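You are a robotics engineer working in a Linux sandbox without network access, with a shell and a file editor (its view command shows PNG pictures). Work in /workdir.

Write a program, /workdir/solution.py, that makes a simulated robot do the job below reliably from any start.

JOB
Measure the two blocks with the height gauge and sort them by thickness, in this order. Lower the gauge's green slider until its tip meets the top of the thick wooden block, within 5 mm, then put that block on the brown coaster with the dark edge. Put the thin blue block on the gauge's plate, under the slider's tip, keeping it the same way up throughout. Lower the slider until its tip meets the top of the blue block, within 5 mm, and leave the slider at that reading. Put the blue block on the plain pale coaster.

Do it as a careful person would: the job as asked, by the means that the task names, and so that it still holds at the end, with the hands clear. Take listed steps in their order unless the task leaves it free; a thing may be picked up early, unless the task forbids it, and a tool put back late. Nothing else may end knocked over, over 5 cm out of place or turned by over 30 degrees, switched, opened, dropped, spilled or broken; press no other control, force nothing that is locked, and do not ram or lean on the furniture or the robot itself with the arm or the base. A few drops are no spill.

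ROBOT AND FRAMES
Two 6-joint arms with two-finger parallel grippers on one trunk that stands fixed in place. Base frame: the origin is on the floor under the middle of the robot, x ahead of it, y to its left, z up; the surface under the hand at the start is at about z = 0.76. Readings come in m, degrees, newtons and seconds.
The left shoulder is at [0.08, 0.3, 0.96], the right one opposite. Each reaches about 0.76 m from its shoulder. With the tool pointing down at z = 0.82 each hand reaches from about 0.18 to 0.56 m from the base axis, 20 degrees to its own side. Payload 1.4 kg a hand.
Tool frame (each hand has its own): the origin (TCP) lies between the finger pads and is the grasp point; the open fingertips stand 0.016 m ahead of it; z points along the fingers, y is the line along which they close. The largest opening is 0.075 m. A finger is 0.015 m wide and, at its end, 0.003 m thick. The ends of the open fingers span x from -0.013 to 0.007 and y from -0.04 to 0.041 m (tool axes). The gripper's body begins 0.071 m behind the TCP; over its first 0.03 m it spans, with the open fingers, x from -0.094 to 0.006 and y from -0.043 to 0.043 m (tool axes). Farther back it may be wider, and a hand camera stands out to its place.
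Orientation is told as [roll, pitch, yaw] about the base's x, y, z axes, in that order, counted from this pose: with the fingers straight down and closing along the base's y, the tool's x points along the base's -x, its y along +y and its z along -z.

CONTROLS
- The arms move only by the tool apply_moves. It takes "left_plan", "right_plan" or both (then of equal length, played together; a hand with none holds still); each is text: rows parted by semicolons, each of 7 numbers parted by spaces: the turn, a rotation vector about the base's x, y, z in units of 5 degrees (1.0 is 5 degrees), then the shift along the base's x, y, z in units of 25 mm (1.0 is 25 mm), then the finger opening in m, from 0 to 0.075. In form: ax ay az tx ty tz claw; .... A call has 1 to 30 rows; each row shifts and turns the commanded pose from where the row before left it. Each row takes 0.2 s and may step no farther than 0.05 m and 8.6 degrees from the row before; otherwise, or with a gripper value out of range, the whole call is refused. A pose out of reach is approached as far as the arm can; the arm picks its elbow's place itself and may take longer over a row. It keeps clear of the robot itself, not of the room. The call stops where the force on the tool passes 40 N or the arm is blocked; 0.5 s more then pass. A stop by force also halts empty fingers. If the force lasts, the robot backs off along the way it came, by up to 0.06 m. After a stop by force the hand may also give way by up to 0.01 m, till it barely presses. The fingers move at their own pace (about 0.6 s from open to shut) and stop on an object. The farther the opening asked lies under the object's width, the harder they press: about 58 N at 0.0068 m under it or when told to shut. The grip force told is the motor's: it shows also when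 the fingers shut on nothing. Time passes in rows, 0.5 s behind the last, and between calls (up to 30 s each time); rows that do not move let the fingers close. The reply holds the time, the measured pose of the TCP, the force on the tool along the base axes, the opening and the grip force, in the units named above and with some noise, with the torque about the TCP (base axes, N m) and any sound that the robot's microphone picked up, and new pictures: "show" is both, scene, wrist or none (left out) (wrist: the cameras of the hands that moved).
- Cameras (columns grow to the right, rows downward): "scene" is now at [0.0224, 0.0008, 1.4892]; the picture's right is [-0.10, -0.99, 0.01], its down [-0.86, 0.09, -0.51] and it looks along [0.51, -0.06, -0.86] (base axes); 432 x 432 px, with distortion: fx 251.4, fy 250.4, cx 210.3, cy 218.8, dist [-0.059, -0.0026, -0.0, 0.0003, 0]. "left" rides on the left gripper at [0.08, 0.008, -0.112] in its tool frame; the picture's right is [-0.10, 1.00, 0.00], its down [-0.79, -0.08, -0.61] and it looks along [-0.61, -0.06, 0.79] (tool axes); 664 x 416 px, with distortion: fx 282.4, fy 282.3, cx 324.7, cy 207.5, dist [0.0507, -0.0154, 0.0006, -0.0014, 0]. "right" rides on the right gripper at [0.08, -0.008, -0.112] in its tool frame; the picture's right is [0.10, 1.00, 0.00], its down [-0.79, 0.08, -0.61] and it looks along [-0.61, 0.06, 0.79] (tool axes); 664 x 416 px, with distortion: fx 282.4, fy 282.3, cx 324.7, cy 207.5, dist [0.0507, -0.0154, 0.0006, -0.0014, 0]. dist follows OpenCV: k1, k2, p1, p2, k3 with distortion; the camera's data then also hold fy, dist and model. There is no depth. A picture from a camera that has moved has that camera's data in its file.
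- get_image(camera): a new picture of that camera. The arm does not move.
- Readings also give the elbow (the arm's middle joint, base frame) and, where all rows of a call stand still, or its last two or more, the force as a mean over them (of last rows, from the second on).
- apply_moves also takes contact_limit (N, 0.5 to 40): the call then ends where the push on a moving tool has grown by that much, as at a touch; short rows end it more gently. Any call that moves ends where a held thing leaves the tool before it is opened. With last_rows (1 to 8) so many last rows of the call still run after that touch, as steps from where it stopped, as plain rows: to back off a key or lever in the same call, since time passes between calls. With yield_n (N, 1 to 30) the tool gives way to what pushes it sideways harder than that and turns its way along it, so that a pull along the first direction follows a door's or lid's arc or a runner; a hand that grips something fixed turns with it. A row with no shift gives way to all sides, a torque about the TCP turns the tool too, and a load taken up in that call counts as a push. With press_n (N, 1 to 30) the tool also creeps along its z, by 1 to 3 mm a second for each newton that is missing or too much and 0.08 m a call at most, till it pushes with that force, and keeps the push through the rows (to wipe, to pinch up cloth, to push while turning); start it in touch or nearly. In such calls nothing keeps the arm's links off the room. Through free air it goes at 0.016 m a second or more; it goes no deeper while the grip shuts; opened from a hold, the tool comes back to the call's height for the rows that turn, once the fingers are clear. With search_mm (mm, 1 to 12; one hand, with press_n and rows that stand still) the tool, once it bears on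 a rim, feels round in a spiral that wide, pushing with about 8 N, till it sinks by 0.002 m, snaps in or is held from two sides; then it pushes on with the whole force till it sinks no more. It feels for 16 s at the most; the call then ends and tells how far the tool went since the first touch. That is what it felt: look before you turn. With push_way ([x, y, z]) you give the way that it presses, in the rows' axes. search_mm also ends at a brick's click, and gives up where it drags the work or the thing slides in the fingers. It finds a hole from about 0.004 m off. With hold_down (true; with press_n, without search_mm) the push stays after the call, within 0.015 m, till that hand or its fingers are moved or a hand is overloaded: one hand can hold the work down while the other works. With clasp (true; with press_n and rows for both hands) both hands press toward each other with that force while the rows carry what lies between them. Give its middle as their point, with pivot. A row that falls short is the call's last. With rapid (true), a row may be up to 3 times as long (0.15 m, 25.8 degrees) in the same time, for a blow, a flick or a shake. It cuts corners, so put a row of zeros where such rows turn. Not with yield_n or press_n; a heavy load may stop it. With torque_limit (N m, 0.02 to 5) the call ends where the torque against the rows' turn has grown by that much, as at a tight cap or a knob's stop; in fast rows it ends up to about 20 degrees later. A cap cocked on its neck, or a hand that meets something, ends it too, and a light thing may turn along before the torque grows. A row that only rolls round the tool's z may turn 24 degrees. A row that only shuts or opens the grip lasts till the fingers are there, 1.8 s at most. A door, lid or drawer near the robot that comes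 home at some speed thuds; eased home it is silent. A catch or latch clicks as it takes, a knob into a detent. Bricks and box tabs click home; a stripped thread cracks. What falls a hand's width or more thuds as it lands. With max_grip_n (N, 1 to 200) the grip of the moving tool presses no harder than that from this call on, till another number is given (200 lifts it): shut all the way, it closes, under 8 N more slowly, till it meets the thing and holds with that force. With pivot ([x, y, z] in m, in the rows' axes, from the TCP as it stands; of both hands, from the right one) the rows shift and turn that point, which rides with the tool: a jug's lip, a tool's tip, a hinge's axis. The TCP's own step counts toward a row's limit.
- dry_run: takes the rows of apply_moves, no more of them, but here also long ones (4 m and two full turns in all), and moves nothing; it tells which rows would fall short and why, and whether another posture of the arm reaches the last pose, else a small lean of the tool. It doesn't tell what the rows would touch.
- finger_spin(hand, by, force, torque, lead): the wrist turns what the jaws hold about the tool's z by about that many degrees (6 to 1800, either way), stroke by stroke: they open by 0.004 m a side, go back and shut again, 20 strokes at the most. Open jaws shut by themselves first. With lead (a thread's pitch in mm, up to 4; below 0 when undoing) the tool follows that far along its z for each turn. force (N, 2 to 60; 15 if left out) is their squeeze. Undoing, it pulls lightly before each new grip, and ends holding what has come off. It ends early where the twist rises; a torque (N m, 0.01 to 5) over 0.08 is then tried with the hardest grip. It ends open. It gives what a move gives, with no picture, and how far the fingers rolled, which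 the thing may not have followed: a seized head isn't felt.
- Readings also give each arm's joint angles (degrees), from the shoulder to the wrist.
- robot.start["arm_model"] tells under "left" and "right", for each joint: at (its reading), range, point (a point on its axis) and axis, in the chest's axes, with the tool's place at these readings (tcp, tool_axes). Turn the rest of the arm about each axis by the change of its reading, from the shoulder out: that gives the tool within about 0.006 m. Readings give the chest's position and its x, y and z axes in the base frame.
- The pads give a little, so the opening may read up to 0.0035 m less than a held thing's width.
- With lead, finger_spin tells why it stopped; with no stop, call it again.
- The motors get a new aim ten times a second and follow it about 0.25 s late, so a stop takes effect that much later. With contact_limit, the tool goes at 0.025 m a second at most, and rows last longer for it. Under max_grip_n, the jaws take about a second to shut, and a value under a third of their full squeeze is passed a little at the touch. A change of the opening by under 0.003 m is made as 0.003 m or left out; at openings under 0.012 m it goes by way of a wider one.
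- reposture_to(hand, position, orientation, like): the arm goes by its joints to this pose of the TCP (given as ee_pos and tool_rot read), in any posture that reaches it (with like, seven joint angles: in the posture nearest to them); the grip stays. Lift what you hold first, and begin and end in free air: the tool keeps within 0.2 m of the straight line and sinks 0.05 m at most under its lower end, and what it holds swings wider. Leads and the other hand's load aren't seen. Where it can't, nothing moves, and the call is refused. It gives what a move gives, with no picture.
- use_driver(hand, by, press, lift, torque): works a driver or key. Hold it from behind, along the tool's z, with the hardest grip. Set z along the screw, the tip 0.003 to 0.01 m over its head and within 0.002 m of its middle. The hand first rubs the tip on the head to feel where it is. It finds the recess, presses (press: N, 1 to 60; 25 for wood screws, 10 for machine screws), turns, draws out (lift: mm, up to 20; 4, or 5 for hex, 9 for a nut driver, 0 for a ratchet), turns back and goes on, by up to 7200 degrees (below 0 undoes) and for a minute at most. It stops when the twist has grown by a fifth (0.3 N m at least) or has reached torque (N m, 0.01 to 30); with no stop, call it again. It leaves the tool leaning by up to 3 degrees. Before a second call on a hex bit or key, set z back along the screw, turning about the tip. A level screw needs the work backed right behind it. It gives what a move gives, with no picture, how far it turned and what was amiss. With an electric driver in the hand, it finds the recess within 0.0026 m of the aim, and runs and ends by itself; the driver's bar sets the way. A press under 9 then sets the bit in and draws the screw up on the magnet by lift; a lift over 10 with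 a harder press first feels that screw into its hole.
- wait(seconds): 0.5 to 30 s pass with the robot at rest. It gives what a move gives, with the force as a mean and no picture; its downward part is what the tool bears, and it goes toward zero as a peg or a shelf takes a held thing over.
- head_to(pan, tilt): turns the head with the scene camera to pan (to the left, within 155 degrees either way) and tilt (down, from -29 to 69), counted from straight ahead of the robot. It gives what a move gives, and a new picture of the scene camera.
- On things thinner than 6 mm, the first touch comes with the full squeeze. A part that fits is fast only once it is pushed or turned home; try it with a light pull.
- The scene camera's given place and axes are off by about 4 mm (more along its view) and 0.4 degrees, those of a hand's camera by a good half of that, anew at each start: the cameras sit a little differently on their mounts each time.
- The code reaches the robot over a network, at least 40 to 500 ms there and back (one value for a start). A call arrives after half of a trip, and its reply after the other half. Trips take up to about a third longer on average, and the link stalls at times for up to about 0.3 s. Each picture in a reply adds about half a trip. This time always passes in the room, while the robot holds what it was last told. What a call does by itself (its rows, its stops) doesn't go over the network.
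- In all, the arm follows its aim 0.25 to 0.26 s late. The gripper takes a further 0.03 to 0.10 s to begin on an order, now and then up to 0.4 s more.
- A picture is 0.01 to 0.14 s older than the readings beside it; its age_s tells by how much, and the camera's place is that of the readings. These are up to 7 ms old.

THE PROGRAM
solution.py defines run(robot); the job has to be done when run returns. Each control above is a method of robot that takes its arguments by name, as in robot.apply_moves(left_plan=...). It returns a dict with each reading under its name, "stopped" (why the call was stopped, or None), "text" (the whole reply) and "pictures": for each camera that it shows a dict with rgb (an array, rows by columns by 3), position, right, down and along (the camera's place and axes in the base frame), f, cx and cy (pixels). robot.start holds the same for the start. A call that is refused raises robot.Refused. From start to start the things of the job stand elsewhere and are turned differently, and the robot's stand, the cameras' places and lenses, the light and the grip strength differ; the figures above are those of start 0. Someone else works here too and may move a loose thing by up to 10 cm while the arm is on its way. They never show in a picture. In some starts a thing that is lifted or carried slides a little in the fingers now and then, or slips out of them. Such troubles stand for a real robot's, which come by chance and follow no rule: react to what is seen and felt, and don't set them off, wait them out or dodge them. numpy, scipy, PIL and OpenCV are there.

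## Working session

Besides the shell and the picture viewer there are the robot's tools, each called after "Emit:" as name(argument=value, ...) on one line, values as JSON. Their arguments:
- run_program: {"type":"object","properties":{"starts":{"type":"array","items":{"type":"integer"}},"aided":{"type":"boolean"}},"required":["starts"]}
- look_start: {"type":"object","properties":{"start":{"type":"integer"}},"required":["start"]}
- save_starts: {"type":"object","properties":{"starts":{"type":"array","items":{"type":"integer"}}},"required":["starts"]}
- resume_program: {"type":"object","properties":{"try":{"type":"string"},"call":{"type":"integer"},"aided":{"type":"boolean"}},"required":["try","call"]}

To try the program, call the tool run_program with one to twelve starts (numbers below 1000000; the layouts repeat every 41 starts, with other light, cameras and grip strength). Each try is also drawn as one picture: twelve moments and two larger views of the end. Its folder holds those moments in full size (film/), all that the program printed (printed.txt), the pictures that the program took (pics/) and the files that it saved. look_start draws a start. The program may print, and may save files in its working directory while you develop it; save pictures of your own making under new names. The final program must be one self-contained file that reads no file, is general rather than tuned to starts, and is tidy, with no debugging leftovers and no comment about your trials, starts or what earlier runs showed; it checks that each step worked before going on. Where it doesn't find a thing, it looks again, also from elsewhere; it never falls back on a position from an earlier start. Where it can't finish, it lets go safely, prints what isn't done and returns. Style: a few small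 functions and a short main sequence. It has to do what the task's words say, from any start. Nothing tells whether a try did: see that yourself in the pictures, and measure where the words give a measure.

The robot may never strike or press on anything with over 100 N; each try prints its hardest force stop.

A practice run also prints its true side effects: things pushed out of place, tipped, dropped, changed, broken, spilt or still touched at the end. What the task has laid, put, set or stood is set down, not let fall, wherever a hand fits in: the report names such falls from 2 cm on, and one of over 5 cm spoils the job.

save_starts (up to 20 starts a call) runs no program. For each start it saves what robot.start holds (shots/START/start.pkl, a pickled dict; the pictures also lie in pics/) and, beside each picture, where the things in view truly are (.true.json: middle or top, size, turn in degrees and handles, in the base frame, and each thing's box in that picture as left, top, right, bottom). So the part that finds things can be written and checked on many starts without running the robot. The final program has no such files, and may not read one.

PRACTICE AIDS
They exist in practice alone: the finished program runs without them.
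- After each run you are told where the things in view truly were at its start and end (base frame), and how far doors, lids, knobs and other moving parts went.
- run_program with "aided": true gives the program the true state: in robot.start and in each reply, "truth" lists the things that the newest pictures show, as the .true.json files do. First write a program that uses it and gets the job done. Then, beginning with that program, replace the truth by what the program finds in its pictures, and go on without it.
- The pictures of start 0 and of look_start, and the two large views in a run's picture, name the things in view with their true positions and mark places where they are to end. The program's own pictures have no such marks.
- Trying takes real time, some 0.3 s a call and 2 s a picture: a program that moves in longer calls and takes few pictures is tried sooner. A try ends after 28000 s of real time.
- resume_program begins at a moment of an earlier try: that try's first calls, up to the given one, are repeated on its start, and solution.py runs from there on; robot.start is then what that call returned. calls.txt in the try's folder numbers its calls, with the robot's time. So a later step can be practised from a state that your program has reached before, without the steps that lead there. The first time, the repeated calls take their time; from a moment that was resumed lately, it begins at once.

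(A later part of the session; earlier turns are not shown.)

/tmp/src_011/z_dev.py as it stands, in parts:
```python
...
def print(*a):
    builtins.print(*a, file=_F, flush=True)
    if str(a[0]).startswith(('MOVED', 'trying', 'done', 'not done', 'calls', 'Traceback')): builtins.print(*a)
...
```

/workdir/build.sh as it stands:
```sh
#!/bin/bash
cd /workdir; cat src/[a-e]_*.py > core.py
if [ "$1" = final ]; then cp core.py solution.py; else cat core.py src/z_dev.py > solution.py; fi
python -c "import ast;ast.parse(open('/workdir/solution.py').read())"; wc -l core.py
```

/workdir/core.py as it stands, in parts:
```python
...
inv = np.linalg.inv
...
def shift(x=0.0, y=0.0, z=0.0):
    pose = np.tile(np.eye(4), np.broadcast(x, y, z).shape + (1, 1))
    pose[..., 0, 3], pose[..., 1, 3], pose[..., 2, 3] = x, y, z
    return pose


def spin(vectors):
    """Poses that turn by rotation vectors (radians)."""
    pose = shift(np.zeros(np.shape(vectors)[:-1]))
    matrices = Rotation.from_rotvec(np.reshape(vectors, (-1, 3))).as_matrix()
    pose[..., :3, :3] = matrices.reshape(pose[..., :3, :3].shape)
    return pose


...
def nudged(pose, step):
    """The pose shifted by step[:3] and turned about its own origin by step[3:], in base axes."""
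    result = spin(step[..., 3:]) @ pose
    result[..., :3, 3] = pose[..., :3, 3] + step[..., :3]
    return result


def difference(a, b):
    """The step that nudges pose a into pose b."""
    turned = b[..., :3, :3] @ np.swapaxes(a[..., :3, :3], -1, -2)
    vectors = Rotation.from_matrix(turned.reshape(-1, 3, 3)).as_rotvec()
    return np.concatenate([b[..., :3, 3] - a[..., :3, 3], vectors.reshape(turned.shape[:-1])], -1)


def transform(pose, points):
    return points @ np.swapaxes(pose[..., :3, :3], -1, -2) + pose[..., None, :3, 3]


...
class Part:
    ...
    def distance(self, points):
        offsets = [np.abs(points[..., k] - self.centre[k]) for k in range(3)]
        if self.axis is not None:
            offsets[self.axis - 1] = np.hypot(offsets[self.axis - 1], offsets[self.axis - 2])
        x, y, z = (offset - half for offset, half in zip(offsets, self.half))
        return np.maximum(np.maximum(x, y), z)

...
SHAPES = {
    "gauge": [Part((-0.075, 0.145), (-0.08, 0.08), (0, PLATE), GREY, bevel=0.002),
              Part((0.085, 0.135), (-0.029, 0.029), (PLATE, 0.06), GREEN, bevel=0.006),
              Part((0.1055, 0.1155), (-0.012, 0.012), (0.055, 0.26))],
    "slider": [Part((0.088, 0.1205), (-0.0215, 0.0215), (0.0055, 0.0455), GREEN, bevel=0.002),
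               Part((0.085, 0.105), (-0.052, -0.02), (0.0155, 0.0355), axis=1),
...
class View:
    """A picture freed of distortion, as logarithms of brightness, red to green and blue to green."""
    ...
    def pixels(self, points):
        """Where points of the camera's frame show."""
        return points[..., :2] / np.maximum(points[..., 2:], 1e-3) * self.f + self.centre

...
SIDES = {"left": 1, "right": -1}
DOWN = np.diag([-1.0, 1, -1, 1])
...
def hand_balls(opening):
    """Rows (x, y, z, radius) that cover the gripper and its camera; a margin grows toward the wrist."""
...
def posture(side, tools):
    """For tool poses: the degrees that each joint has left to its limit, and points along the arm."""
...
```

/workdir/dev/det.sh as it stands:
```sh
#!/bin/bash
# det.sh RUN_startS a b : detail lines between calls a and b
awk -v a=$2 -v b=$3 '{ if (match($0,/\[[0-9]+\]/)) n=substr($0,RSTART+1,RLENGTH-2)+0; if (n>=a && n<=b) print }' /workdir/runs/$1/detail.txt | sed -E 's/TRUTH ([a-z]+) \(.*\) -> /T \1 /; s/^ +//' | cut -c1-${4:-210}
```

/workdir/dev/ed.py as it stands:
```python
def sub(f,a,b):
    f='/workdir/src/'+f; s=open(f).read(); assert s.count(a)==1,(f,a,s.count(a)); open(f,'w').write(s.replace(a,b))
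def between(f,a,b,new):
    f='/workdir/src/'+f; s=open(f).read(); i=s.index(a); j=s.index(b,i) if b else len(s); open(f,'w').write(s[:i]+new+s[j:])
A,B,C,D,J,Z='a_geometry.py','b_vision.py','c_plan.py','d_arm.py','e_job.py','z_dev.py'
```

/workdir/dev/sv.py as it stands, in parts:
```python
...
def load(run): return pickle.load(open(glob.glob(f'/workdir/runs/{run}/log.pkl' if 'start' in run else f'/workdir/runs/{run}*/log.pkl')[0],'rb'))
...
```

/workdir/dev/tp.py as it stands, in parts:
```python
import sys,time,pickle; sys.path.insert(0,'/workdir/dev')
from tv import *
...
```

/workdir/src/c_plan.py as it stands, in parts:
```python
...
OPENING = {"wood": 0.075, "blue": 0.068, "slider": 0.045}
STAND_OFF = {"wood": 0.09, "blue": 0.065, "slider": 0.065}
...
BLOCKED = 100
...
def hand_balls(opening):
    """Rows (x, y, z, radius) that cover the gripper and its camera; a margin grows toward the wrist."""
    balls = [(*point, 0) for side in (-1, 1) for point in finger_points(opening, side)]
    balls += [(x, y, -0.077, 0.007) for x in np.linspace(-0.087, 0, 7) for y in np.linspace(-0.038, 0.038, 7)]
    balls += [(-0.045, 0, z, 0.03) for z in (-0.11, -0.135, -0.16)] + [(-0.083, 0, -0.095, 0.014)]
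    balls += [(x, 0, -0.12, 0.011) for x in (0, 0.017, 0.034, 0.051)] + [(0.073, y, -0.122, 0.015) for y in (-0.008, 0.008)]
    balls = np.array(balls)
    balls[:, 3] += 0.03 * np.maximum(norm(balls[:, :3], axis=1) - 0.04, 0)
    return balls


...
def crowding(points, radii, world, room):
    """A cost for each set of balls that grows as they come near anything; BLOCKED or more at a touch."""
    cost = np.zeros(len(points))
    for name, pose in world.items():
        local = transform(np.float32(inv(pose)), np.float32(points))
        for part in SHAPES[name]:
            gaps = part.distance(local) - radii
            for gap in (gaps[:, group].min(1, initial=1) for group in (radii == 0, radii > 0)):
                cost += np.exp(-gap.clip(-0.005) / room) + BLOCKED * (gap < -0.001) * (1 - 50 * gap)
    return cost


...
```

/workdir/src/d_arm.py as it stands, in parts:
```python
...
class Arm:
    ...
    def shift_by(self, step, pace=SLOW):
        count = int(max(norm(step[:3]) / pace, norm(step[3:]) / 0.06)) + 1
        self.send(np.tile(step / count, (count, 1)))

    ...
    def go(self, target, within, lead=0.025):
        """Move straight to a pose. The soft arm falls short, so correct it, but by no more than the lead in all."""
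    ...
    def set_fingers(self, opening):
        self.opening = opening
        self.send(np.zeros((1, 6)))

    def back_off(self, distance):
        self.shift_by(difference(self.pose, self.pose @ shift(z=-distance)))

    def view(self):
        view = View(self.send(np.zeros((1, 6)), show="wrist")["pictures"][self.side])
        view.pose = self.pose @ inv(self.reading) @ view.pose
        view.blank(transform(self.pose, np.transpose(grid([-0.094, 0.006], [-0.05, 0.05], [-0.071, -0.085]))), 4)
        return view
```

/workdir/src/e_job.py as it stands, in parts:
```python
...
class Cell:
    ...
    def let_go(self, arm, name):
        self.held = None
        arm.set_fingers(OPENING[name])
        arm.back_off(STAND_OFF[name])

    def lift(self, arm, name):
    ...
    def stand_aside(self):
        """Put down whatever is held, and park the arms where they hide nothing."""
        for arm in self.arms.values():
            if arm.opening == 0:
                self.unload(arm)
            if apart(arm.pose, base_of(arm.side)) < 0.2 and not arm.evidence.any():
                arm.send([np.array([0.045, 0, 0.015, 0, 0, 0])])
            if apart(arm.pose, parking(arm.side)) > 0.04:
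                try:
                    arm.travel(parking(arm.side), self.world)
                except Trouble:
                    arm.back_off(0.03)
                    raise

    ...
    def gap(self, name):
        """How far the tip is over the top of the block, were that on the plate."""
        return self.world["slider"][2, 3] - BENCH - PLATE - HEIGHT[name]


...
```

```bash
cd /workdir; dev/det.sh 012_start23 30 125 170 | grep -v -E "^ga\(" | head -100
```

```text
[30] travel right to [445.1 -23.1 917.6] off [-2.9 -4.3  2.8] [ 0.3  0.1 -1.2]
[31] look right ('wood',) -> True corr [-0.3 -1.3  1.5] [-0.   0.1 -0.2] | ga 0.58/0.47 sl 0.56/0.55 wo 0.66/1.00 bl 0.00/0.00 br 0.00/0.00 pa 0.00/0.00
[32] go off [ 1.4 -0.5  0.3] [-0.   0.1 -0.3]
[33] look right ('wood',) -> True corr [ 2.3  0.4 -0.5] [-0.1  0.1 -0.1] | ga 0.54/0.45 sl 0.56/0.55 wo 0.68/1.00 bl 0.00/0.00 br 0.00/0.00 pa 0.00/0.00
[34] go off [-1.1 -0.1 -0.9] [-0.1 -0.   0.5]
[35] go off [ 0.3 -0.3  1.2] [-0.  -0.1  0.7]
[36] go off [-0.2  0.5  0.4] [ 0.1 -0.   0.1]
[37] took wood right width 44.8 off [0.2 0.7 0. ] [ 0.1 -0.  -0.1]
TRUTH reading 98.1
T wood (0.502, 0.072, 0.795, -136.0, 3)
T wood (0.494, 0.077, 0.795, -135.0, 1)
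[39] go off [4.  0.8 1. ] [ 0.8 -0.4 -0.3]
T wood (0.476, 0.075, 0.795, -134.0, 3)
T wood (0.483, 0.081, 0.812, -134.0, 1)
T wood (0.487, 0.08, 0.819, -135.0, 0)
[43] go off [1.8 0.5 1.8] [-0.1 -0.3 -0.1]
[44] look right () -> True corr [-1.   3.4 -3.6] [0.5 0.3 0.4] | ga 0.47/0.25 sl 0.38/0.32 bl 0.00/0.00 br 0.00/0.00 pa 0.00/0.00 wo 0.00/0.00
[44] go off [ 0.   0.  -1.1] [0. 0. 0.]
[44] lifted width 44.8
T wood (0.419, -0.224, 0.818, -137.0, 3)
[45] travel right to [ 389.5 -248.1  854. ] off [-1.3  6.7 18.2] [ 2.7 -0.8 -1. ]
[46] look right ('brown',) -> True corr [4.6 2.5 1.3] [0.3 0.2 0.3] | ga 0.36/0.32 sl 0.00/0.00 bl 0.61/1.00 br 0.42/0.33 pa 0.00/0.00 wo 0.00/0.00
T wood (0.42, -0.233, 0.806, -134.0, 2)
T wood (0.416, -0.235, 0.8, -134.0, 1)
[48] go off [0.5 0.6 1. ] [ 0.1 -0.3  0.4]
T wood (0.415, -0.235, 0.795, -134.0, 0)
T wood (0.415, -0.237, 0.789, -135.0, 1)
T wood (0.415, -0.237, 0.783, -135.0, 1)
T wood (0.418, -0.237, 0.78, -135.0, 1)
T wood (0.415, -0.237, 0.775, -135.0, 1)
T wood (0.416, -0.235, 0.77, -135.0, 1)
T wood (0.422, -0.233, 0.77, -134.0, 2)
[58] pressed True at [ 397.  -244.7  823.2]
[58] go off [0. 0. 0.] [0. 0. 0.]
[60] delivered ga(518 43 760 -45) wo(409 -228 770 -134) bl(313 -66 760 -75) br(409 -228 760 -44) pa(225 -219 760 -45) rd 95.9
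[61] travel right to [ 200. -500. 1020.] off [3.9 0.5 2.2] [-0.7  0.1  1.5]
[62] t=157 survey ga(518 42 760 -44) wo(414 -227 770 -134) bl(314 -66 760 -75) br(412 -227 760 -44) pa(225 -219 760 -45) rd 95.9 | ga 0.70/0.80 sl 0.74/0.91 bl 0.82/1.00 
[63] t=162 survey ga(517 42 760 -44) wo(414 -227 770 -134) bl(314 -66 760 -75) br(412 -227 760 -44) pa(225 -219 760 -45) rd 95.9 | ga 0.70/0.80 sl 0.74/0.91 bl 0.82/1.00 
plan carry blue left tilt 56 [-18.9   0.   19.6] None
[64] travel left to [418.8 140.4 966.7] off [-4.9  2.  -1.7] [0.3 1.  0.7]
[65] look left ('gauge', 'slider') -> True corr [-18.4   8.4  -5.1] [-1.2  3.7  3.3] | ga 0.66/0.76 sl 0.68/0.93 bl 0.59/0.53 br 0.73/0.46 pa 0.61/0.25 wo 0.64/1.00
[67] travel left to [293.6   4.1 815.9] off [ 5.7 -3.1  4.8] [-0.4 -0.4  0.1]
[68] look left ('blue',) -> True corr [ 1.8  1.  -4.5] [ 0.7  0.3 -0. ] | ga 0.17/0.36 sl 0.35/0.34 bl 0.71/1.00 br 0.73/0.55 pa 0.87/1.00 wo 0.72/0.67
[70] go off [ 0.4 -0.8 -1.2] [-0.  -0.4 -0.3]
[71] look left ('blue',) -> True corr [-1.  -0.1  0.1] [ 0.2 -0.   0. ] | ga 0.06/0.21 sl 0.34/0.13 bl 0.64/1.00 br 0.67/0.54 pa 0.78/0.75 wo 0.70/0.60
[72] go off [-0.3  1.3  0.4] [ 0.3  0.1 -0.1]
[73] go off [ 0.8 -0.8  0.2] [-0.  -0.1  0.3]
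[74] go off [ 1.1 -0.8  1.1] [-0.  -0.2 -0. ]
T blue (0.325, -0.067, 0.76, 17.0, 0)
[75] took blue left width 41.3 off [ 1.6 -1.1  1.1] [-0.1 -0.3  0.3]
[75] go off [0. 0. 0.] [0. 0. 0.]
T blue (0.323, -0.065, 0.766, 16.0, 1)
T blue (0.323, -0.066, 0.772, 17.0, 1)
[77] go off [-1.2  1.1 -1.8] [0.4 0.4 0. ]
[78] look left () -> True corr [0.5 0.5 0.2] [0.8 0.3 0.1] | ga 0.13/0.15 sl 0.28/0.08 br 0.42/0.21 pa 0.82/1.00 wo 0.64/0.47 bl 0.00/0.00
[78] go off [ 0.   0.  -2.1] [0. 0. 0.]
[78] lifted width 41.3
T blue (0.528, 0.038, 0.824, 45.0, 2)
[79] travel left to [503.9  56.2 830.7] off [ 0.8 -3.8 10.6] [-0.7 -1.2  0.3]
[80] look left ('gauge',) -> True corr [-1.  -0.2  3. ] [-1.2 -0.4 -0.4] | ga 0.52/0.51 sl 0.46/0.65 br 0.53/0.22 pa 0.00/0.00 wo 0.81/0.70 bl 0.00/0.00
T blue (0.527, 0.041, 0.811, 44.0, 0)
[81] go off [-0.7 -1.6  0.7] [-0.3  0.1 -0.4]
T blue (0.526, 0.041, 0.805, 44.0, 1)
T blue (0.529, 0.042, 0.801, 44.0, 0)
T blue (0.529, 0.042, 0.795, 45.0, 1)
T blue (0.536, 0.039, 0.795, 44.0, 3)
T blue (0.53, 0.041, 0.795, 44.0, 1)
[89] pressed True at [506.   55.  815.8]
[89] go off [0. 0. 0.] [0. 0. 0.]
[91] delivered ga(517 42 760 -44) wo(415 -228 770 -134) bl(516 43 795 -44) br(410 -229 760 -44) pa(223 -218 760 -45) rd 101.3
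[92] travel left to [ 200.  500. 1020.] off [-0.9  0.9 -1.2] [-0.4  0.3 -1. ]
[93] t=233 survey ga(518 43 760 -45) wo(413 -226 770 -136) bl(521 43 795 -43) br(412 -227 760 -44) pa(225 -219 760 -44) rd 101.3 | ga 0.68/0.80 sl 0.64/0.91 br 0.72/0.45 
plan slide right [ 0.5  0.7 -0.5] [ 95.  -48.   25.5]
[94] travel right to [373.1  28.6 969.4] off [-2.5 -3.6  3. ] [ 0.3  0.2 -0.8]
[95] look right ('gauge', 'slider', 'blue') -> True corr [-3.6 -2.9  3.2] [-0.6 -0.4 -0.4] | ga 0.67/0.71 sl 0.70/0.72 br 0.00/0.00 pa 0.00/0.00 wo 0.44/0.20 bl 0.70/1.00
[97] travel right to [495.7 -67.8 951.4] off [0.5 2.2 2. ] [-0.  -1.  -0.2]
[98] look right ('slider',) -> True corr [-1.   0.9 -2. ] [ 0.1 -0.2  0. ] | ga 0.59/0.60 sl 0.61/0.57 br 0.00/0.00 pa 0.00/0.00 wo 0.00/0.00 bl 0.67/1.00
[99] go off [-2.1 -0.9 -0.3] [-0.  -0.2 -0. ]
[100] look right ('slider',) -> True corr [ 0.1 -0.1  0.3] [-0.  -0.1 -0.1] | ga 0.59/0.56 sl 0.59/0.52 br 0.00/0.00 pa 0.00/0.00 wo 0.00/0.00 bl 0.65/1.00
[101] go off [-1.1 -0.5 -0.1] [-0.   0.2  0.1]
[102] go off [-0.6 -0.3 -0.5] [-0.2  0.5  0.1]
[103] go off [0.7 0.4 0.2] [ 0.2 -0.  -0.1]
[104] took slider right width 19.2 off [ 0.6  0.7 -0.8] [0.3 0.3 0.3]
TRUTH reading 18.8
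TRUTH reading 15.9
[112] pressed True at [551.9 -56.9 834.7]
MOVED wood by 14 mm at call 114
T wood (0.408, -0.233, 0.77, -116.0, 0)
[114] slid ga(518 43 760 -45) wo(413 -227 770 -135) bl(521 45 795 -45) br(412 -227 760 -44) pa(225 -219 760 -44) rd 15.0
[115] travel right to [414.7  -2.9 963.2] off [-2.2 -1.9  6.3] [-0.2 -0.4 -0.3]
[116] look right ('gauge', 'slider', 'blue') -> True corr [-1.2 -0.8 -1. ] [-0.2 -0.1 -0.6] | ga 0.56/0.50 sl 0.57/0.83 br 0.00/0.00 pa 0.00/0.00 wo 0.00/0.00 bl 0.64/0.8
[117] travel right to [ 200. -500. 1020.] off [ 1.4 -1.  -1.3] [ 0.  -0.2  0. ]
[118] t=301 survey ga(517 42 760 -44) wo(398 -227 770 -114) bl(522 43 795 -42) br(411 -228 760 -44) pa(225 -219 760 -44) rd 15.4 | ga 0.71/0.82 sl 0.72/0.92 br 0.70/0.36 
plan carry blue left tilt 56 [-11.9  -0.   19.6] None
[120] travel left to [472.6  87.3 850.9] off [-1.2  2.2  1.4] [0.  0.5 0.6]
[121] look left ('blue',) -> True corr [ 3.1 -0.8  0.6] [-0.3 -0.3 -0.3] | ga 0.59/0.65 sl 0.71/0.90 br 0.57/0.55 pa 0.00/0.00 wo 0.70/0.74 bl 0.43/1.00
[122] go off [-1.5 -1.8  0.3] [-0.5  0.  -0.3]
[123] look left ('blue',) -> True corr [ 0.3 -2.4  0.4] [ 0.1  0.3 -0.4] | ga 0.54/0.63 sl 0.64/0.93 br 0.65/0.71 pa 0.00/0.00 wo 0.69/1.00 bl 0.39/1.00
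[124] go off [ 0.2  2.9 -0.6] [ 0.5 -0.  -0.5]
[125] go off [ 0.2  0.2 -0.5] [ 0.1 -0.2 -0.2]
```

```bash
cd /workdir; cat > dev/clr.py <<'EOF'
import sys,pickle; sys.path.insert(0,'/workdir')
from core import *
np.set_printoptions(precision=1,suppress=True,linewidth=200)
run_,side,a,b=sys.argv[1],sys.argv[2],int(sys.argv[3]),int(sys.argv[4])
L=pickle.load(open(f'/workdir/runs/{run_}/log.pkl','rb'))
V=[v for v in L['views'] if int(v['tag'].split()[0])<=a and v['before'] and v['before']['side']==side][-1]
err=difference(V['before']['reading'],V['before']['pose']); W=V['world']; print(V['tag'],err[:3]*1000,np.degrees(err[3:]))
for n in range(a,b+1):
    k,kw,r=L['log'][n-1]
    t=shift(*r[side+'_ee_pos'])@spin(Rotation.from_euler('xyz',r[side+'_tool_rot'],degrees=True).as_rotvec())@DOWN
    t=nudged(t,err); balls=hand_balls(r[side+'_gripper_width']); links=posture(side,t[None])[1][0]
    pts=np.vstack([transform(t,balls[:,:3]),links[:4]]); rad=np.r_[balls[:,3],[.042]*4]
    g=SHAPES['wood'][0].distance(transform(inv(W['wood']),pts))-rad; i=g.argmin()
    corners=transform(inv(t)@W['wood'],np.array([(x,y,.095) for x in(-.05,.05) for y in(-.0225,.0225)]))*1000
    print(n,t[:3,3]*1000,'x',t[:3,0].round(2)*100,'gap %.1f'%(g[i]*1000),'ball',(balls[i]*1000 if i<len(balls) else 'link%d'%(i-len(balls))),'F',r[side+'_contact_force'],'\n    corners',*corners, 'J',r[side+'_joint angles'])
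EOF
python dev/clr.py 012_start18 right 168 172; python dev/clr.py 012_start23 right 111 115; ls runs/012_start23/film runs/012_start18/film; cat runs/012_start23/calls.txt | sed -n 110,116p | cut -c1-200
```

```text
155 look right ('slider',) [-2.4  4.7 -7.5] [ 0.7  0.8 -0.1]
168 [704.2 -56.9 832.5] x [ 20. -89. -40.] gap 32.5 ball [  73.     8.  -122.    18.1] F [-23.7, -8.0, 12.0] 
    corners [  86.1  -37.1 -175.4] [ 125.6  -56.9 -166.7] [ 112.   -27.9 -271.5] [ 151.5  -47.7 -262.8] J [25.3, 67.6, 0.0, 75.1, -42.0, 97.5, -65.1]
169 [704.4 -56.9 835.5] x [ 21. -89. -41.] gap 33.0 ball [  73.     8.  -122.    18.1] F [3.0, 3.4, -0.2] 
    corners [  86.1  -32.1 -176. ] [ 125.6  -52.  -167.8] [ 111.4  -21.6 -272.2] [ 150.9  -41.5 -264. ] J [25.2, 66.8, 0.0, 75.3, -40.8, 96.7, -65.1]
170 [702.1 -55.5 825.6] x [ 20. -88. -43.] gap 32.0 ball [  73.     8.  -122.    18.1] F [4.3, 2.4, -1.0] 
    corners [  81.5  -37.  -178.5] [ 120.5  -58.5 -171.4] [ 106.6  -23.2 -274.3] [ 145.6  -44.6 -267.2] J [24.9, 66.9, 0.0, 75.4, -38.9, 95.1, -63.2]
171 [638.1 -81.9 820.4] x [ 19. -88. -43.] gap 1.4 ball [  73.    -8.  -122.    18.1] F [6.2, 2.0, -5.5] 
    corners [  70.9  -49.5 -114. ] [ 109.6  -71.3 -107.3] [  97.5  -31.1 -208.6] [ 136.3  -52.9 -201.9] J [25.1, 55.3, 0.0, 99.8, -48.8, 94.8, -62.8]
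172 [527.  -12.5 922.2] x [-69. -18. -70.] gap 135.1 ball [-62.  -46.6 -50.    1.6] F [-2.9, -3.2, -2.7] 
    corners [  45.5 -190.2   38. ] [  37.6 -233.7   46.3] [ 114.8 -215.7  -29.5] [ 106.9 -259.2  -21.2] J [34.5, 34.2, 0.0, 80.0, 22.8, 105.0, 13.5]
100 look right ('slider',) [ -9.   -0.2 -11.1] [ 0.7  1.8 -0.8]
111 [551.9 -56.4 832.5] x [-15. -85. -50.] gap 12.4 ball [  73.    -8.  -122.    18.1] F [-15.6, -4.0, 14.2] 
    corners [ 103.1  -27.8 -134.5] [ 125.6  -58.7 -110.9] [ 173.7  -30.1 -205.2] [ 196.3  -61.1 -181.6] J [35.8, 42.8, 0.0, 105.7, -29.1, 114.2, -43.5]
112 [552.  -56.6 834.6] x [-15. -85. -50.] gap 12.4 ball [  73.    -8.  -122.    18.1] F [-5.7, 0.8, 2.0] 
    corners [ 103.9  -25.9 -133.6] [ 126.5  -56.9 -110. ] [ 174.6  -28.1 -204.3] [ 197.2  -59.1 -180.7] J [35.8, 42.5, 0.0, 105.6, -28.6, 114.0, -43.6]
113 [555.  -60.1 844. ] x [-15. -85. -50.] gap 12.2 ball [  73.    -8.  -122.    18.1] F [-2.7, -1.3, 1.1] 
    corners [ 106.7  -21.2 -130. ] [ 129.1  -51.3 -105.2] [ 177.8  -26.4 -200.2] [ 200.1  -56.5 -175.4] J [35.8, 41.9, 0.0, 105.6, -29.5, 115.9, -43.9]
114 [500.2 -64.9 854.7] x [-13. -85. -50.] gap 28.9 ball [  73.    -8.  -122.    18.1] F [4.5, 2.1, -2.2] 
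    corners [ 98.  -27.7 -80.7] [121.2 -59.4 -58.8] [ 167.5  -26.8 -152.7] [ 190.7  -58.5 -130.7] J [38.4, 31.2, 0.0, 118.7, -29.1, 113.9, -42.2]
115 [412.5  -3.6 964.3] x [-83. -23. -51.] gap 105.4 ball [-13.9 -28.1   4.    0. ] F [-1.0, -1.4, 1.0] 
    corners [  72.9 -171.5   70.9] [  53.8 -210.8   81.8] [ 147.9 -220.3   26.4] [ 128.9 -259.6   37.3] J [42.3, 25.6, 0.0, 76.7, 48.6, 104.0, 22.1]
runs/012_start18/film:
00_0s.png
01_30s.png
02_68s.png
03_91s.png
04_118s.png
05_142s.png
06_195s.png
07_241s.png
08_298s.png
09_359s.png
10_450s.png
11_499s.png

runs/012_start23/film:
00_0s.png
01_32s.png
02_55s.png
03_88s.png
04_113s.png
05_148s.png
06_195s.png
07_233s.png
08_290s.png
09_356s.png
10_409s.png
11_476s.png
110 276.1 s apply_moves
111 277.5 s apply_moves
112 279.4 s apply_moves
113 281.6 s apply_moves
114 284.6 s apply_moves
115 288.9 s apply_moves
116 290.1 s apply_moves
```

```bash
cd /workdir; cat > /tmp/ov.py <<'EOF'
import sys,pickle; sys.path.insert(0,'/workdir')
from core import *
ims=[]
for s in (1,2,5):
    S=pickle.load(open(f'/workdir/shots/{s}/start.pkl','rb')); p=S['pictures']['scene']; v=View(p)
    K=np.array([[p['f'],0,p['cx']-.5],[0,p['fy'],p['cy']-.5],[0,0,1]]); K2=K.copy(); K2[1,1]=p['f']
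    im=cv2.undistort(p['rgb'],K,np.array(p['dist'],float),None,K2); Z=4
    im=cv2.resize(im,None,fx=Z,fy=Z,interpolation=cv2.INTER_CUBIC)
    for side in SIDES:
        t=shift(*S[side+'_ee_pos'])@spin(Rotation.from_euler('xyz',S[side+'_tool_rot'],degrees=True).as_rotvec())@DOWN
        up,al=np.array([.79,0,.61]),np.array([-.61,0,.79])
        c=np.array([np.array([.08,0,-.112])+a*.021*up+[0,b*.021,0]-d*.023*al for a in(-1,1) for b in(-1,1) for d in(0,1)])
        px=(v.pixels(transform(inv(v.pose)@t,c))+.5)*Z
        o=im.copy()
        for q in px: cv2.circle(o,tuple(np.int32(q)),3,(255,0,0),-1)
        m=np.int32(px.mean(0)); x0=np.clip(m[0]-200,0,432*Z-400); y0=np.clip(m[1]-200,0,432*Z-400)
        ims.append(o[y0:y0+400,x0:x0+400])
cv2.imwrite('/workdir/m0.png',np.vstack([np.hstack(ims[0::2]),np.hstack(ims[1::2])])[...,::-1])
EOF
python /tmp/ov.py
```

```text
(no output)
```

View /workdir/m0.png

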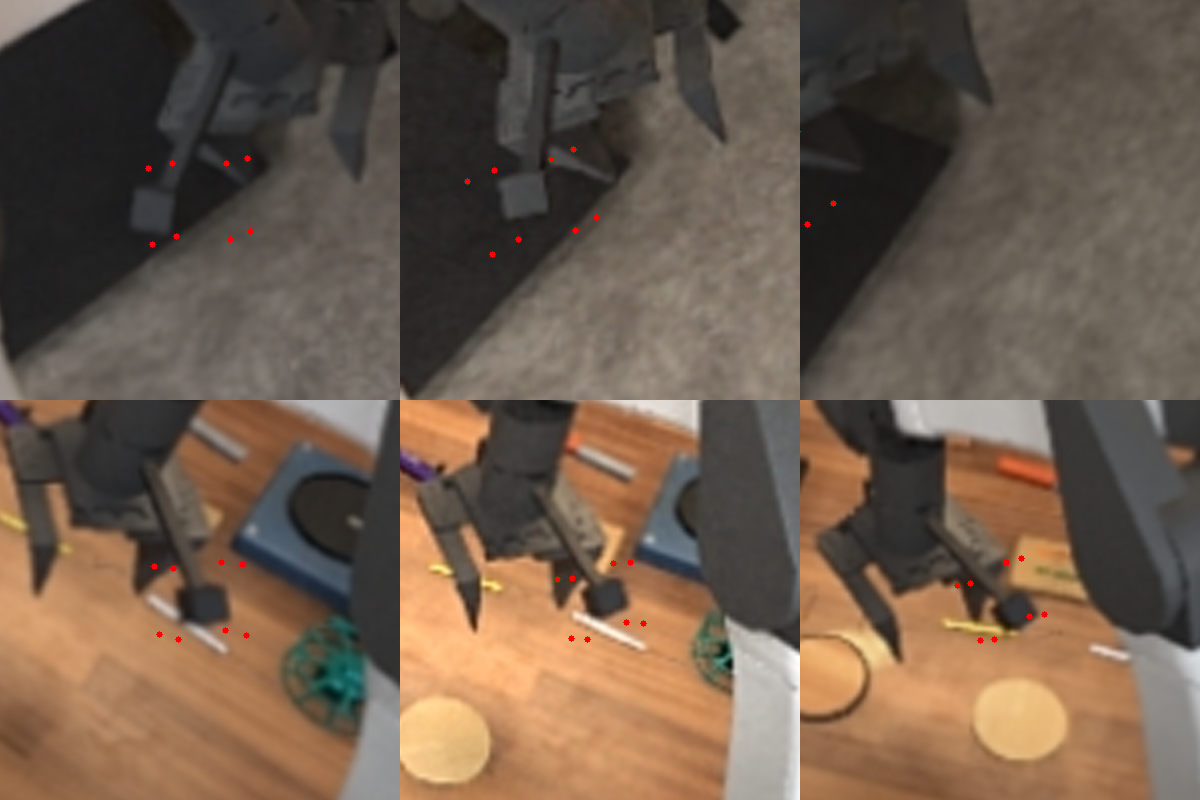

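```bash
cd /workdir; cat > /tmp/e2.py <<'EOF'
import sys; sys.path.insert(0,'/workdir/dev')
from ed import *
sub(C,"    balls += [(x, 0, -0.12, 0.011) for x in (0, 0.017, 0.034, 0.051)] + [(0.073, y, -0.122, 0.015) for y in (-0.008, 0.008)]\n",
"    balls += [(x, 0, -0.122, 0.011) for x in np.linspace(0, 0.068, 5)]\n    balls += [(0.089, y, -0.123, 0.018) for y in (-0.008, 0.008)]\n")
sub(C,'''    """A cost for each set of balls that grows as they come near anything; BLOCKED or more at a touch."""
    cost = np.zeros(len(points))
    for name, pose in world.items():
        local = transform(np.float32(inv(pose)), np.float32(points))
''','''    """A cost for each set of balls that grows near anything, earliest near the tall block; BLOCKED at a touch."""
    cost = np.zeros(len(points))
    for name, pose in world.items():
        local, reach = transform(np.float32(inv(pose)), np.float32(points)), room + 0.012 * (name == "wood")
''')
sub(C,"np.exp(-gap.clip(-0.005) / room)","np.exp(-gap.clip(-0.005) / reach)")
sub(J,'''        self.held = None
        arm.set_fingers(OPENING[name])
        arm.back_off(STAND_OFF[name])
''','''        self.held, start = None, arm.pose
        arm.set_fingers(OPENING[name])
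        for back in 0.015, 0.035, STAND_OFF[name]:
            arm.go(start @ shift(z=-back), 0.007, 0.05)
''')
between(D,"    def back_off","    def view","")
sub(J,"arm.back_off(0.03)","arm.shift_by(difference(arm.pose, arm.pose @ shift(z=-0.03)))")
EOF
python /tmp/e2.py; ./build.sh; cat dev/tv.py | head -30; (python dev/tp.py r $(seq 0 2 40) > /tmp/tpa.txt 2>&1 &  python dev/tp.py r $(seq 1 2 39) > /tmp/tpb.txt 2>&1; wait); sort -n /tmp/tpa.txt /tmp/tpb.txt | sed 's/ c0.0//g; s/tilt/t/g' | cut -c1-260
```

```text
1016 core.py
import sys,time,pickle; sys.path.insert(0,'/workdir/dev')
from lay import layout
exec(open('/workdir/src/a_geometry.py').read()+open('/workdir/src/b_vision.py').read())
np.set_printoptions(precision=3,suppress=True,linewidth=180)
def true_world(s):
    L=layout(s); g=shift(*L['gauge'][:2],BENCH)@turn('z',L['gauge'][2])@shift(-.035)
    W={'robot':np.eye(4),'gauge':g,'bench':g,'slider':g@shift(z=.1435)}
    for n in('brown','pale'): W[n]=shift(*L[n],BENCH)
    W['blue']=shift(*L['blue'][:2],BENCH)@turn('z',L['blue'][2]); W['wood']=g@shift(-.005,0,PLATE)@turn('z',90)
    return W
FLAT=np.array([.005,.005,0,0,0,.1])
if __name__=='__main__':
  for s in map(int,sys.argv[1:]) if sys.argv[1:] else range(40):
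    st=pickle.load(open(f'/workdir/shots/{s}/start.pkl','rb')); v=View(st['pictures']['scene']); T=true_world(s); W={'robot':np.eye(4)}; t=time.time(); out=''
    for n in('gauge','brown','pale','blue','wood'):
        near,rad=(shift(.45,0,BENCH),.55) if n=='gauge' else (W['gauge'],.55) if n!='wood' else (W['gauge']@shift(0,0,PLATE)@turn('z',90),.12)
        W[n]=search(v,W,n,near,rad); refine(v,W,{n:FLAT})
        if n=='gauge':
            W['bench']=W['gauge']; zs=W[n]@shift(z=np.arange(.035,.15,.002)); W['slider']=zs[v.match('slider',zs,W)[0].argmax()]; refine(v,W,{'slider':np.array([0,0,.005,0,0,0])})
            out+='sl %5.1f |'%((W['slider'][2,3]-.9035)*1000)
        sc,sh=v.match(n,W[n][None],W); per={'gauge':360,'wood':180,'blue':90}.get(n,1e-3)
        out+=' %s %.2f/%.2f %4.0f %4.0f %4.0f |'%(n[:2],sc[0],sh[0],*((W[n]-T[n])[:2,3]*1000),(heading(W[n])-heading(T[n])+per/2)%per-per/2)
    print('%2d'%s,out,'%.1fs'%(time.time()-t),flush=True)
 0 r z[-0.2  0.9 -0.4] |W r t 45 az  90>  90 o-30,59 rise 2 |B l t 48 az  -8>   0 o-17,21 rise 3 | l z[ 0.7  0.  -0.7] |P l t 48 az   0>-105 o-23,21 rise 2 8s
 1 r z[ 0.   0.9 -0.5] |W r t 45 az  90>  75 o-30,59 rise 0 |B l t 48 az -20>   0 o-17,21 rise 1 | l z[ 1.   0.  -0.3] |P l t 48 az   0> -15 o-10,21 rise 0 7s
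 2 r z[ 0.   0.9 -0.5] |W r t 45 az  90>  90 o-30,59 rise 0 |B l t 48 az  -4>   0 o-17,21 rise 0 | l z[ 0.9  0.  -0.5] |P l t 48 az   0>   0 o-10,21 rise-0 7s
 3 r z[ 0.   0.9 -0.5] |W r t 45 az  90>  75 o-30,59 rise 6 |B l t 48 az  -7>   0 o-17,21 rise 3 | l z[ 0.9  0.  -0.5] |P l t 48 az   0> -15 o-10,21 rise 0 7s
 4 r z[-0.1  0.9 -0.5] |W r t 45 az  90>  90 o-30,59 rise 0 |B l t 48 az -46>   0 o-17,21 rise 1 | l z[ 0.7  0.  -0.7] |P l t 48 az   0> -30 o-10,21 rise 0 7s
 5 r z[-0.1  0.9 -0.5] |W r t 45 az  90>  75 o-30,59 rise 2 |B l t 48 az  30>   0 o-17,21 rise 0 | l z[ 0.9  0.  -0.5] |P l t 48 az   0>   0 o-10,21 via(-0.04 -0.05) rise 2 r t 30 az  90>  75 o -6,22 rise-0 10s
 6 r z[-0.1  0.9 -0.5] |W r t 45 az  90>  90 o-30,59 rise 0 |B r t 48 az  79>  45 o-23,21 rise 2 | l z[ 0.7  0.  -0.7] |P l t 48 az  45>   0 o-17,21 rise 1 8s
 7 r z[-0.1  0.9 -0.5] |W r t 45 az  90>  90 o-30,59 rise 0 |B l t 48 az  -9>   0 o-17,21 rise 3 | l z[ 0.7  0.  -0.7] |P l t 48 az   0> -90 o-17,21 rise 0 7s
 8 l z[ 0.5  0.  -0.9] |W l t 15 az -90>-120 o 20,73 rise 0 |B l t 15 az -91> -90 o 15,20 rise-0 | l z[ 0.5  0.  -0.9] |P l t 30 az  -0> -30 o -6,22 rise 0 8s
 9 r z[ 0.1  1.  -0.2] |W r t 70 az  90>  90 o-30,59 rise-0 |B l t 48 az -18>  15 o-23,21 rise 0 | l z[ 1.   0.  -0.3] |P l t 48 az  15> -15 o-17,21 rise 1 7s
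10 r z[-0.1  0.9 -0.5] |W r t 45 az  90>  90 o-30,59 rise 2 |B l t 48 az -55>   0 o-17,21 rise 0 | r z[-0.4  0.7 -0.6] |P l t 48 az   0> -15 o-10,21 rise 0 7s
11 r z[ 0.   0.9 -0.5] |W r t 45 az  90>  75 o-30,59 rise 0 |B l t 48 az  34>   0 o-17,21 rise 4 | l z[ 1.   0.  -0.3] |P l t 48 az   0> -15 o-10,21 rise-0 6s
12 r z[-0.1  0.9 -0.5] |W r t 45 az  90>  75 o-30,59 rise 0 |B l t 48 az -41>   0 o-17,21 rise 0 | l z[ 0.9  0.  -0.5] |P l t 48 az   0> -15 o-10,21 rise 0 7s
13 r z[-0.1  0.9 -0.5] |W r t 45 az  90>  90 o-30,59 rise 0 |B l t 48 az  -7>   0 o-17,21 rise 1 | l z[ 0.9  0.  -0.5] |P l t 48 az   0> -30 o-10,21 rise 0 7s
14 l z[ 0.7  0.  -0.7] |W r t 70 az  90>   0 o-30,59 rise 2 |B l t 48 az  12>   0 o-17,21 rise 0 | l z[ 0.7  0.  -0.7] |P l t 48 az  -0> -45 o-17,21 rise 0 6s
15 r z[-0.1  0.9 -0.5] |W r t 45 az  90>  90 o-30,59 rise 0 |B l t 48 az  42>   0 o-17,21 rise12 | l z[ 0.7  0.  -0.7] |P l t 40 az  -0> -15 o -8,21 rise 1 6s
16 r z[-0.1  0.9 -0.5] |W r t 45 az  90>  90 o-30,59 rise 1 |B l t 48 az  22>   0 o-17,21 rise 3 | l z[ 0.7  0.  -0.7] |P l t 48 az   0> -45 o-10,21 rise 0 7s
17 r z[ 0.1  1.  -0.2] |W r t 70 az  90>  90 o-30,59 rise-0 |B l t 48 az   7>  15 o-23,21 rise 0 | l z[ 1.   0.  -0.3] |P l t 48 az  15> -15 o-17,21 rise 0 6s
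18 r z[ 0.1  1.  -0.2] |W r t 70 az  90>  75 o-30,59 rise 2 |B l t 48 az -10>  15 o-23,21 rise 0 | l z[ 1.   0.  -0.3] |P l t 48 az  15>   0 o-17,21 rise 2 6s
19 r z[ 0.   0.9 -0.5] |W r t 45 az  90>  75 o-30,59 rise 1 |B l t 48 az   3>   0 o-17,21 rise 7 | l z[ 0.9  0.  -0.5] |P l t 48 az   0> -15 o-10,21 rise 7 6s
20 l z[ 0.5  0.  -0.9] |W r t 70 az  90>  30 o-30,59 rise 0 |B l t 48 az  40>   0 o-17,21 rise 0 | l z[ 0.7  0.  -0.7] |P l t 48 az  -0> -30 o-17,21 rise 0 6s
21 r z[ 0.   0.9 -0.5] |W r t 45 az  90>  75 o-30,59 rise 0 |B l t 48 az   5>   0 o-17,21 rise 3 | l z[ 0.9  0.  -0.5] |P l t 48 az   0> -15 o-10,21 rise-0 6s
22 r z[-0.1  0.9 -0.5] |W r t 45 az  90>  90 o-30,59 rise 0 |B l t 48 az  -5>   0 o-17,21 rise-0 | r z[ 0.5  0.7 -0.5] |P l t 40 az  -0> -30 o -8,21 rise 1 6s
23 r z[-0.1  0.9 -0.5] |W r t 45 az  90>  90 o-30,59 rise 0 |B l t 48 az -31>   0 o-17,21 rise 1 | l z[ 0.7  0.  -0.7] |P l t 48 az   0> -45 o-10,21 rise 0 7s
24 r z[-0.1  0.9 -0.5] |W r t 45 az  90>  90 o-30,59 rise 0 |B l t 48 az -13>   0 o-17,21 rise 0 | l z[ 0.7  0.  -0.7] |P l t 48 az   0> -15 o-10,21 rise 1 7s
25 r z[-0.1  0.9 -0.5] |W r t 45 az  90>  90 o-30,59 rise 0 |B l t 48 az   3>   0 o-17,21 rise 1 | l z[ 0.9  0.  -0.5] |P l t 48 az   0> -45 o-10,21 rise 3 6s
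26 r z[-0.1  0.9 -0.5] |W r t 45 az  90>  75 o-30,59 rise 4 |B l t 48 az -20>   0 o-17,21 rise 1 | l z[ 0.9  0.  -0.5] |P l t 48 az   0> -15 o-10,21 rise 1 6s
27 r z[ 0.   0.9 -0.5] |W r t 45 az  90>  90 o-30,59 rise 2 |B l t 48 az -25>   0 o-17,21 rise 0 | l z[ 0.9  0.  -0.5] |P l t 48 az   0> -30 o-10,21 rise 1 6s
28 r z[-0.1  0.9 -0.5] |W r t 45 az  90>  75 o-30,59 rise 3 |B l t 48 az  28>   0 o-17,21 rise 0 | l z[ 0.9  0.  -0.5] |P l t 48 az   0>   0 o-17,21 rise 1 7s
29 r z[-0.1  0.9 -0.5] |W r t 45 az  90>  90 o-30,59 rise 0 |B l t 48 az  -3>   0 o-17,21 rise 0 | l z[ 0.9  0.  -0.5] |P l t 48 az   0> -30 o-10,21 rise 0 6s
30 r z[-0.1  0.9 -0.5] |W r t 45 az  90>  90 o-30,59 rise 0 |B l t 48 az  13>   0 o-17,21 rise 2 | l z[ 0.9  0.  -0.5] |P l t 40 az  -0> -30 o -8,21 rise 0 7s
31 r z[-0.1  0.9 -0.5] |W r t 45 az  90> 105 o-30,59 rise 0 |B l t 48 az  26>   0 o-17,21 rise 0 | r z[ 0.   0.9 -0.5] |P l t 40 az  -0> -45 o -0,21 rise 2 8s
32 r z[-0.1  0.9 -0.5] |W r t 45 az  90>  75 o-30,59 rise 0 |B l t 48 az -15>   0 o-17,21 rise 0 | l z[ 0.9  0.  -0.5] |P l t 48 az   0> -30 o-10,21 rise 3 7s
33 r z[-0.1  0.9 -0.5] |W r t 45 az  90>  75 o-30,59 rise 0 |B l t 48 az   7>   0 o-23,21 rise 8 | l z[ 0.9  0.  -0.5] |P l t 48 az   0> -15 o-17,21 rise 0 7s
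34 r z[ 0.1  1.  -0.2] |W r t 70 az  90>  90 o-30,59 rise-0 |B l t 48 az  41>  15 o-23,21 rise 0 | l z[ 1.   0.  -0.3] |P l t 48 az  15> -15 o-17,21 rise 0 7s
35 l z[ 0.7  0.  -0.7] |W r t 70 az  90>  45 o-30,59 rise-0 |B l t 48 az -22>   0 o-17,21 rise 0 | l z[ 0.7  0.  -0.7] |P l t 40 az  -0>  30 o -8,21 via(-0.04 -0.05) rise 1 r t 48 az  30>   0 o-10,21 rise 0 8s
36 r z[-0.1  0.9 -0.5] |W r t 45 az  90>  90 o-30,59 rise 0 |B l t 48 az  55>   0 o-17,21 rise 0 | l z[ 0.7  0.  -0.7] |P l t 48 az   0> -75 o-17,21 rise 0 7s
37 r z[-0.1  0.9 -0.5] |W r t 45 az  90>  90 o-30,59 rise 0 |B l t 48 az -40>   0 o-17,21 rise 2 | l z[ 0.7  0.  -0.7] |P l t 48 az   0> -15 o-10,21 rise 1 7s
38 r z[-0.1  0.9 -0.5] |W r t 45 az  90>  90 o-30,59 rise 0 |B l t 48 az   8>   0 o-17,21 rise 2 | l z[ 0.7  0.  -0.7] |P l t 48 az   0> -15 o-10,21 rise 0 7s
39 r z[-0.1  0.9 -0.5] |W r t 45 az  90>  90 o-30,59 rise 2 |B l t 48 az -58>   0 o-17,21 rise 0 | l z[ 0.7 -0.3 -0.7] |P l t 48 az   0>   0 o-10,21 rise 0 8s
40 r z[-0.1  0.9 -0.5] |W r t 45 az  90>  90 o-30,59 rise 0 |B l t 48 az -25>   0 o-17,21 rise 3 | l z[ 0.7  0.  -0.7] |P l t 48 az   0> -30 o-10,21 rise 2 7s
```

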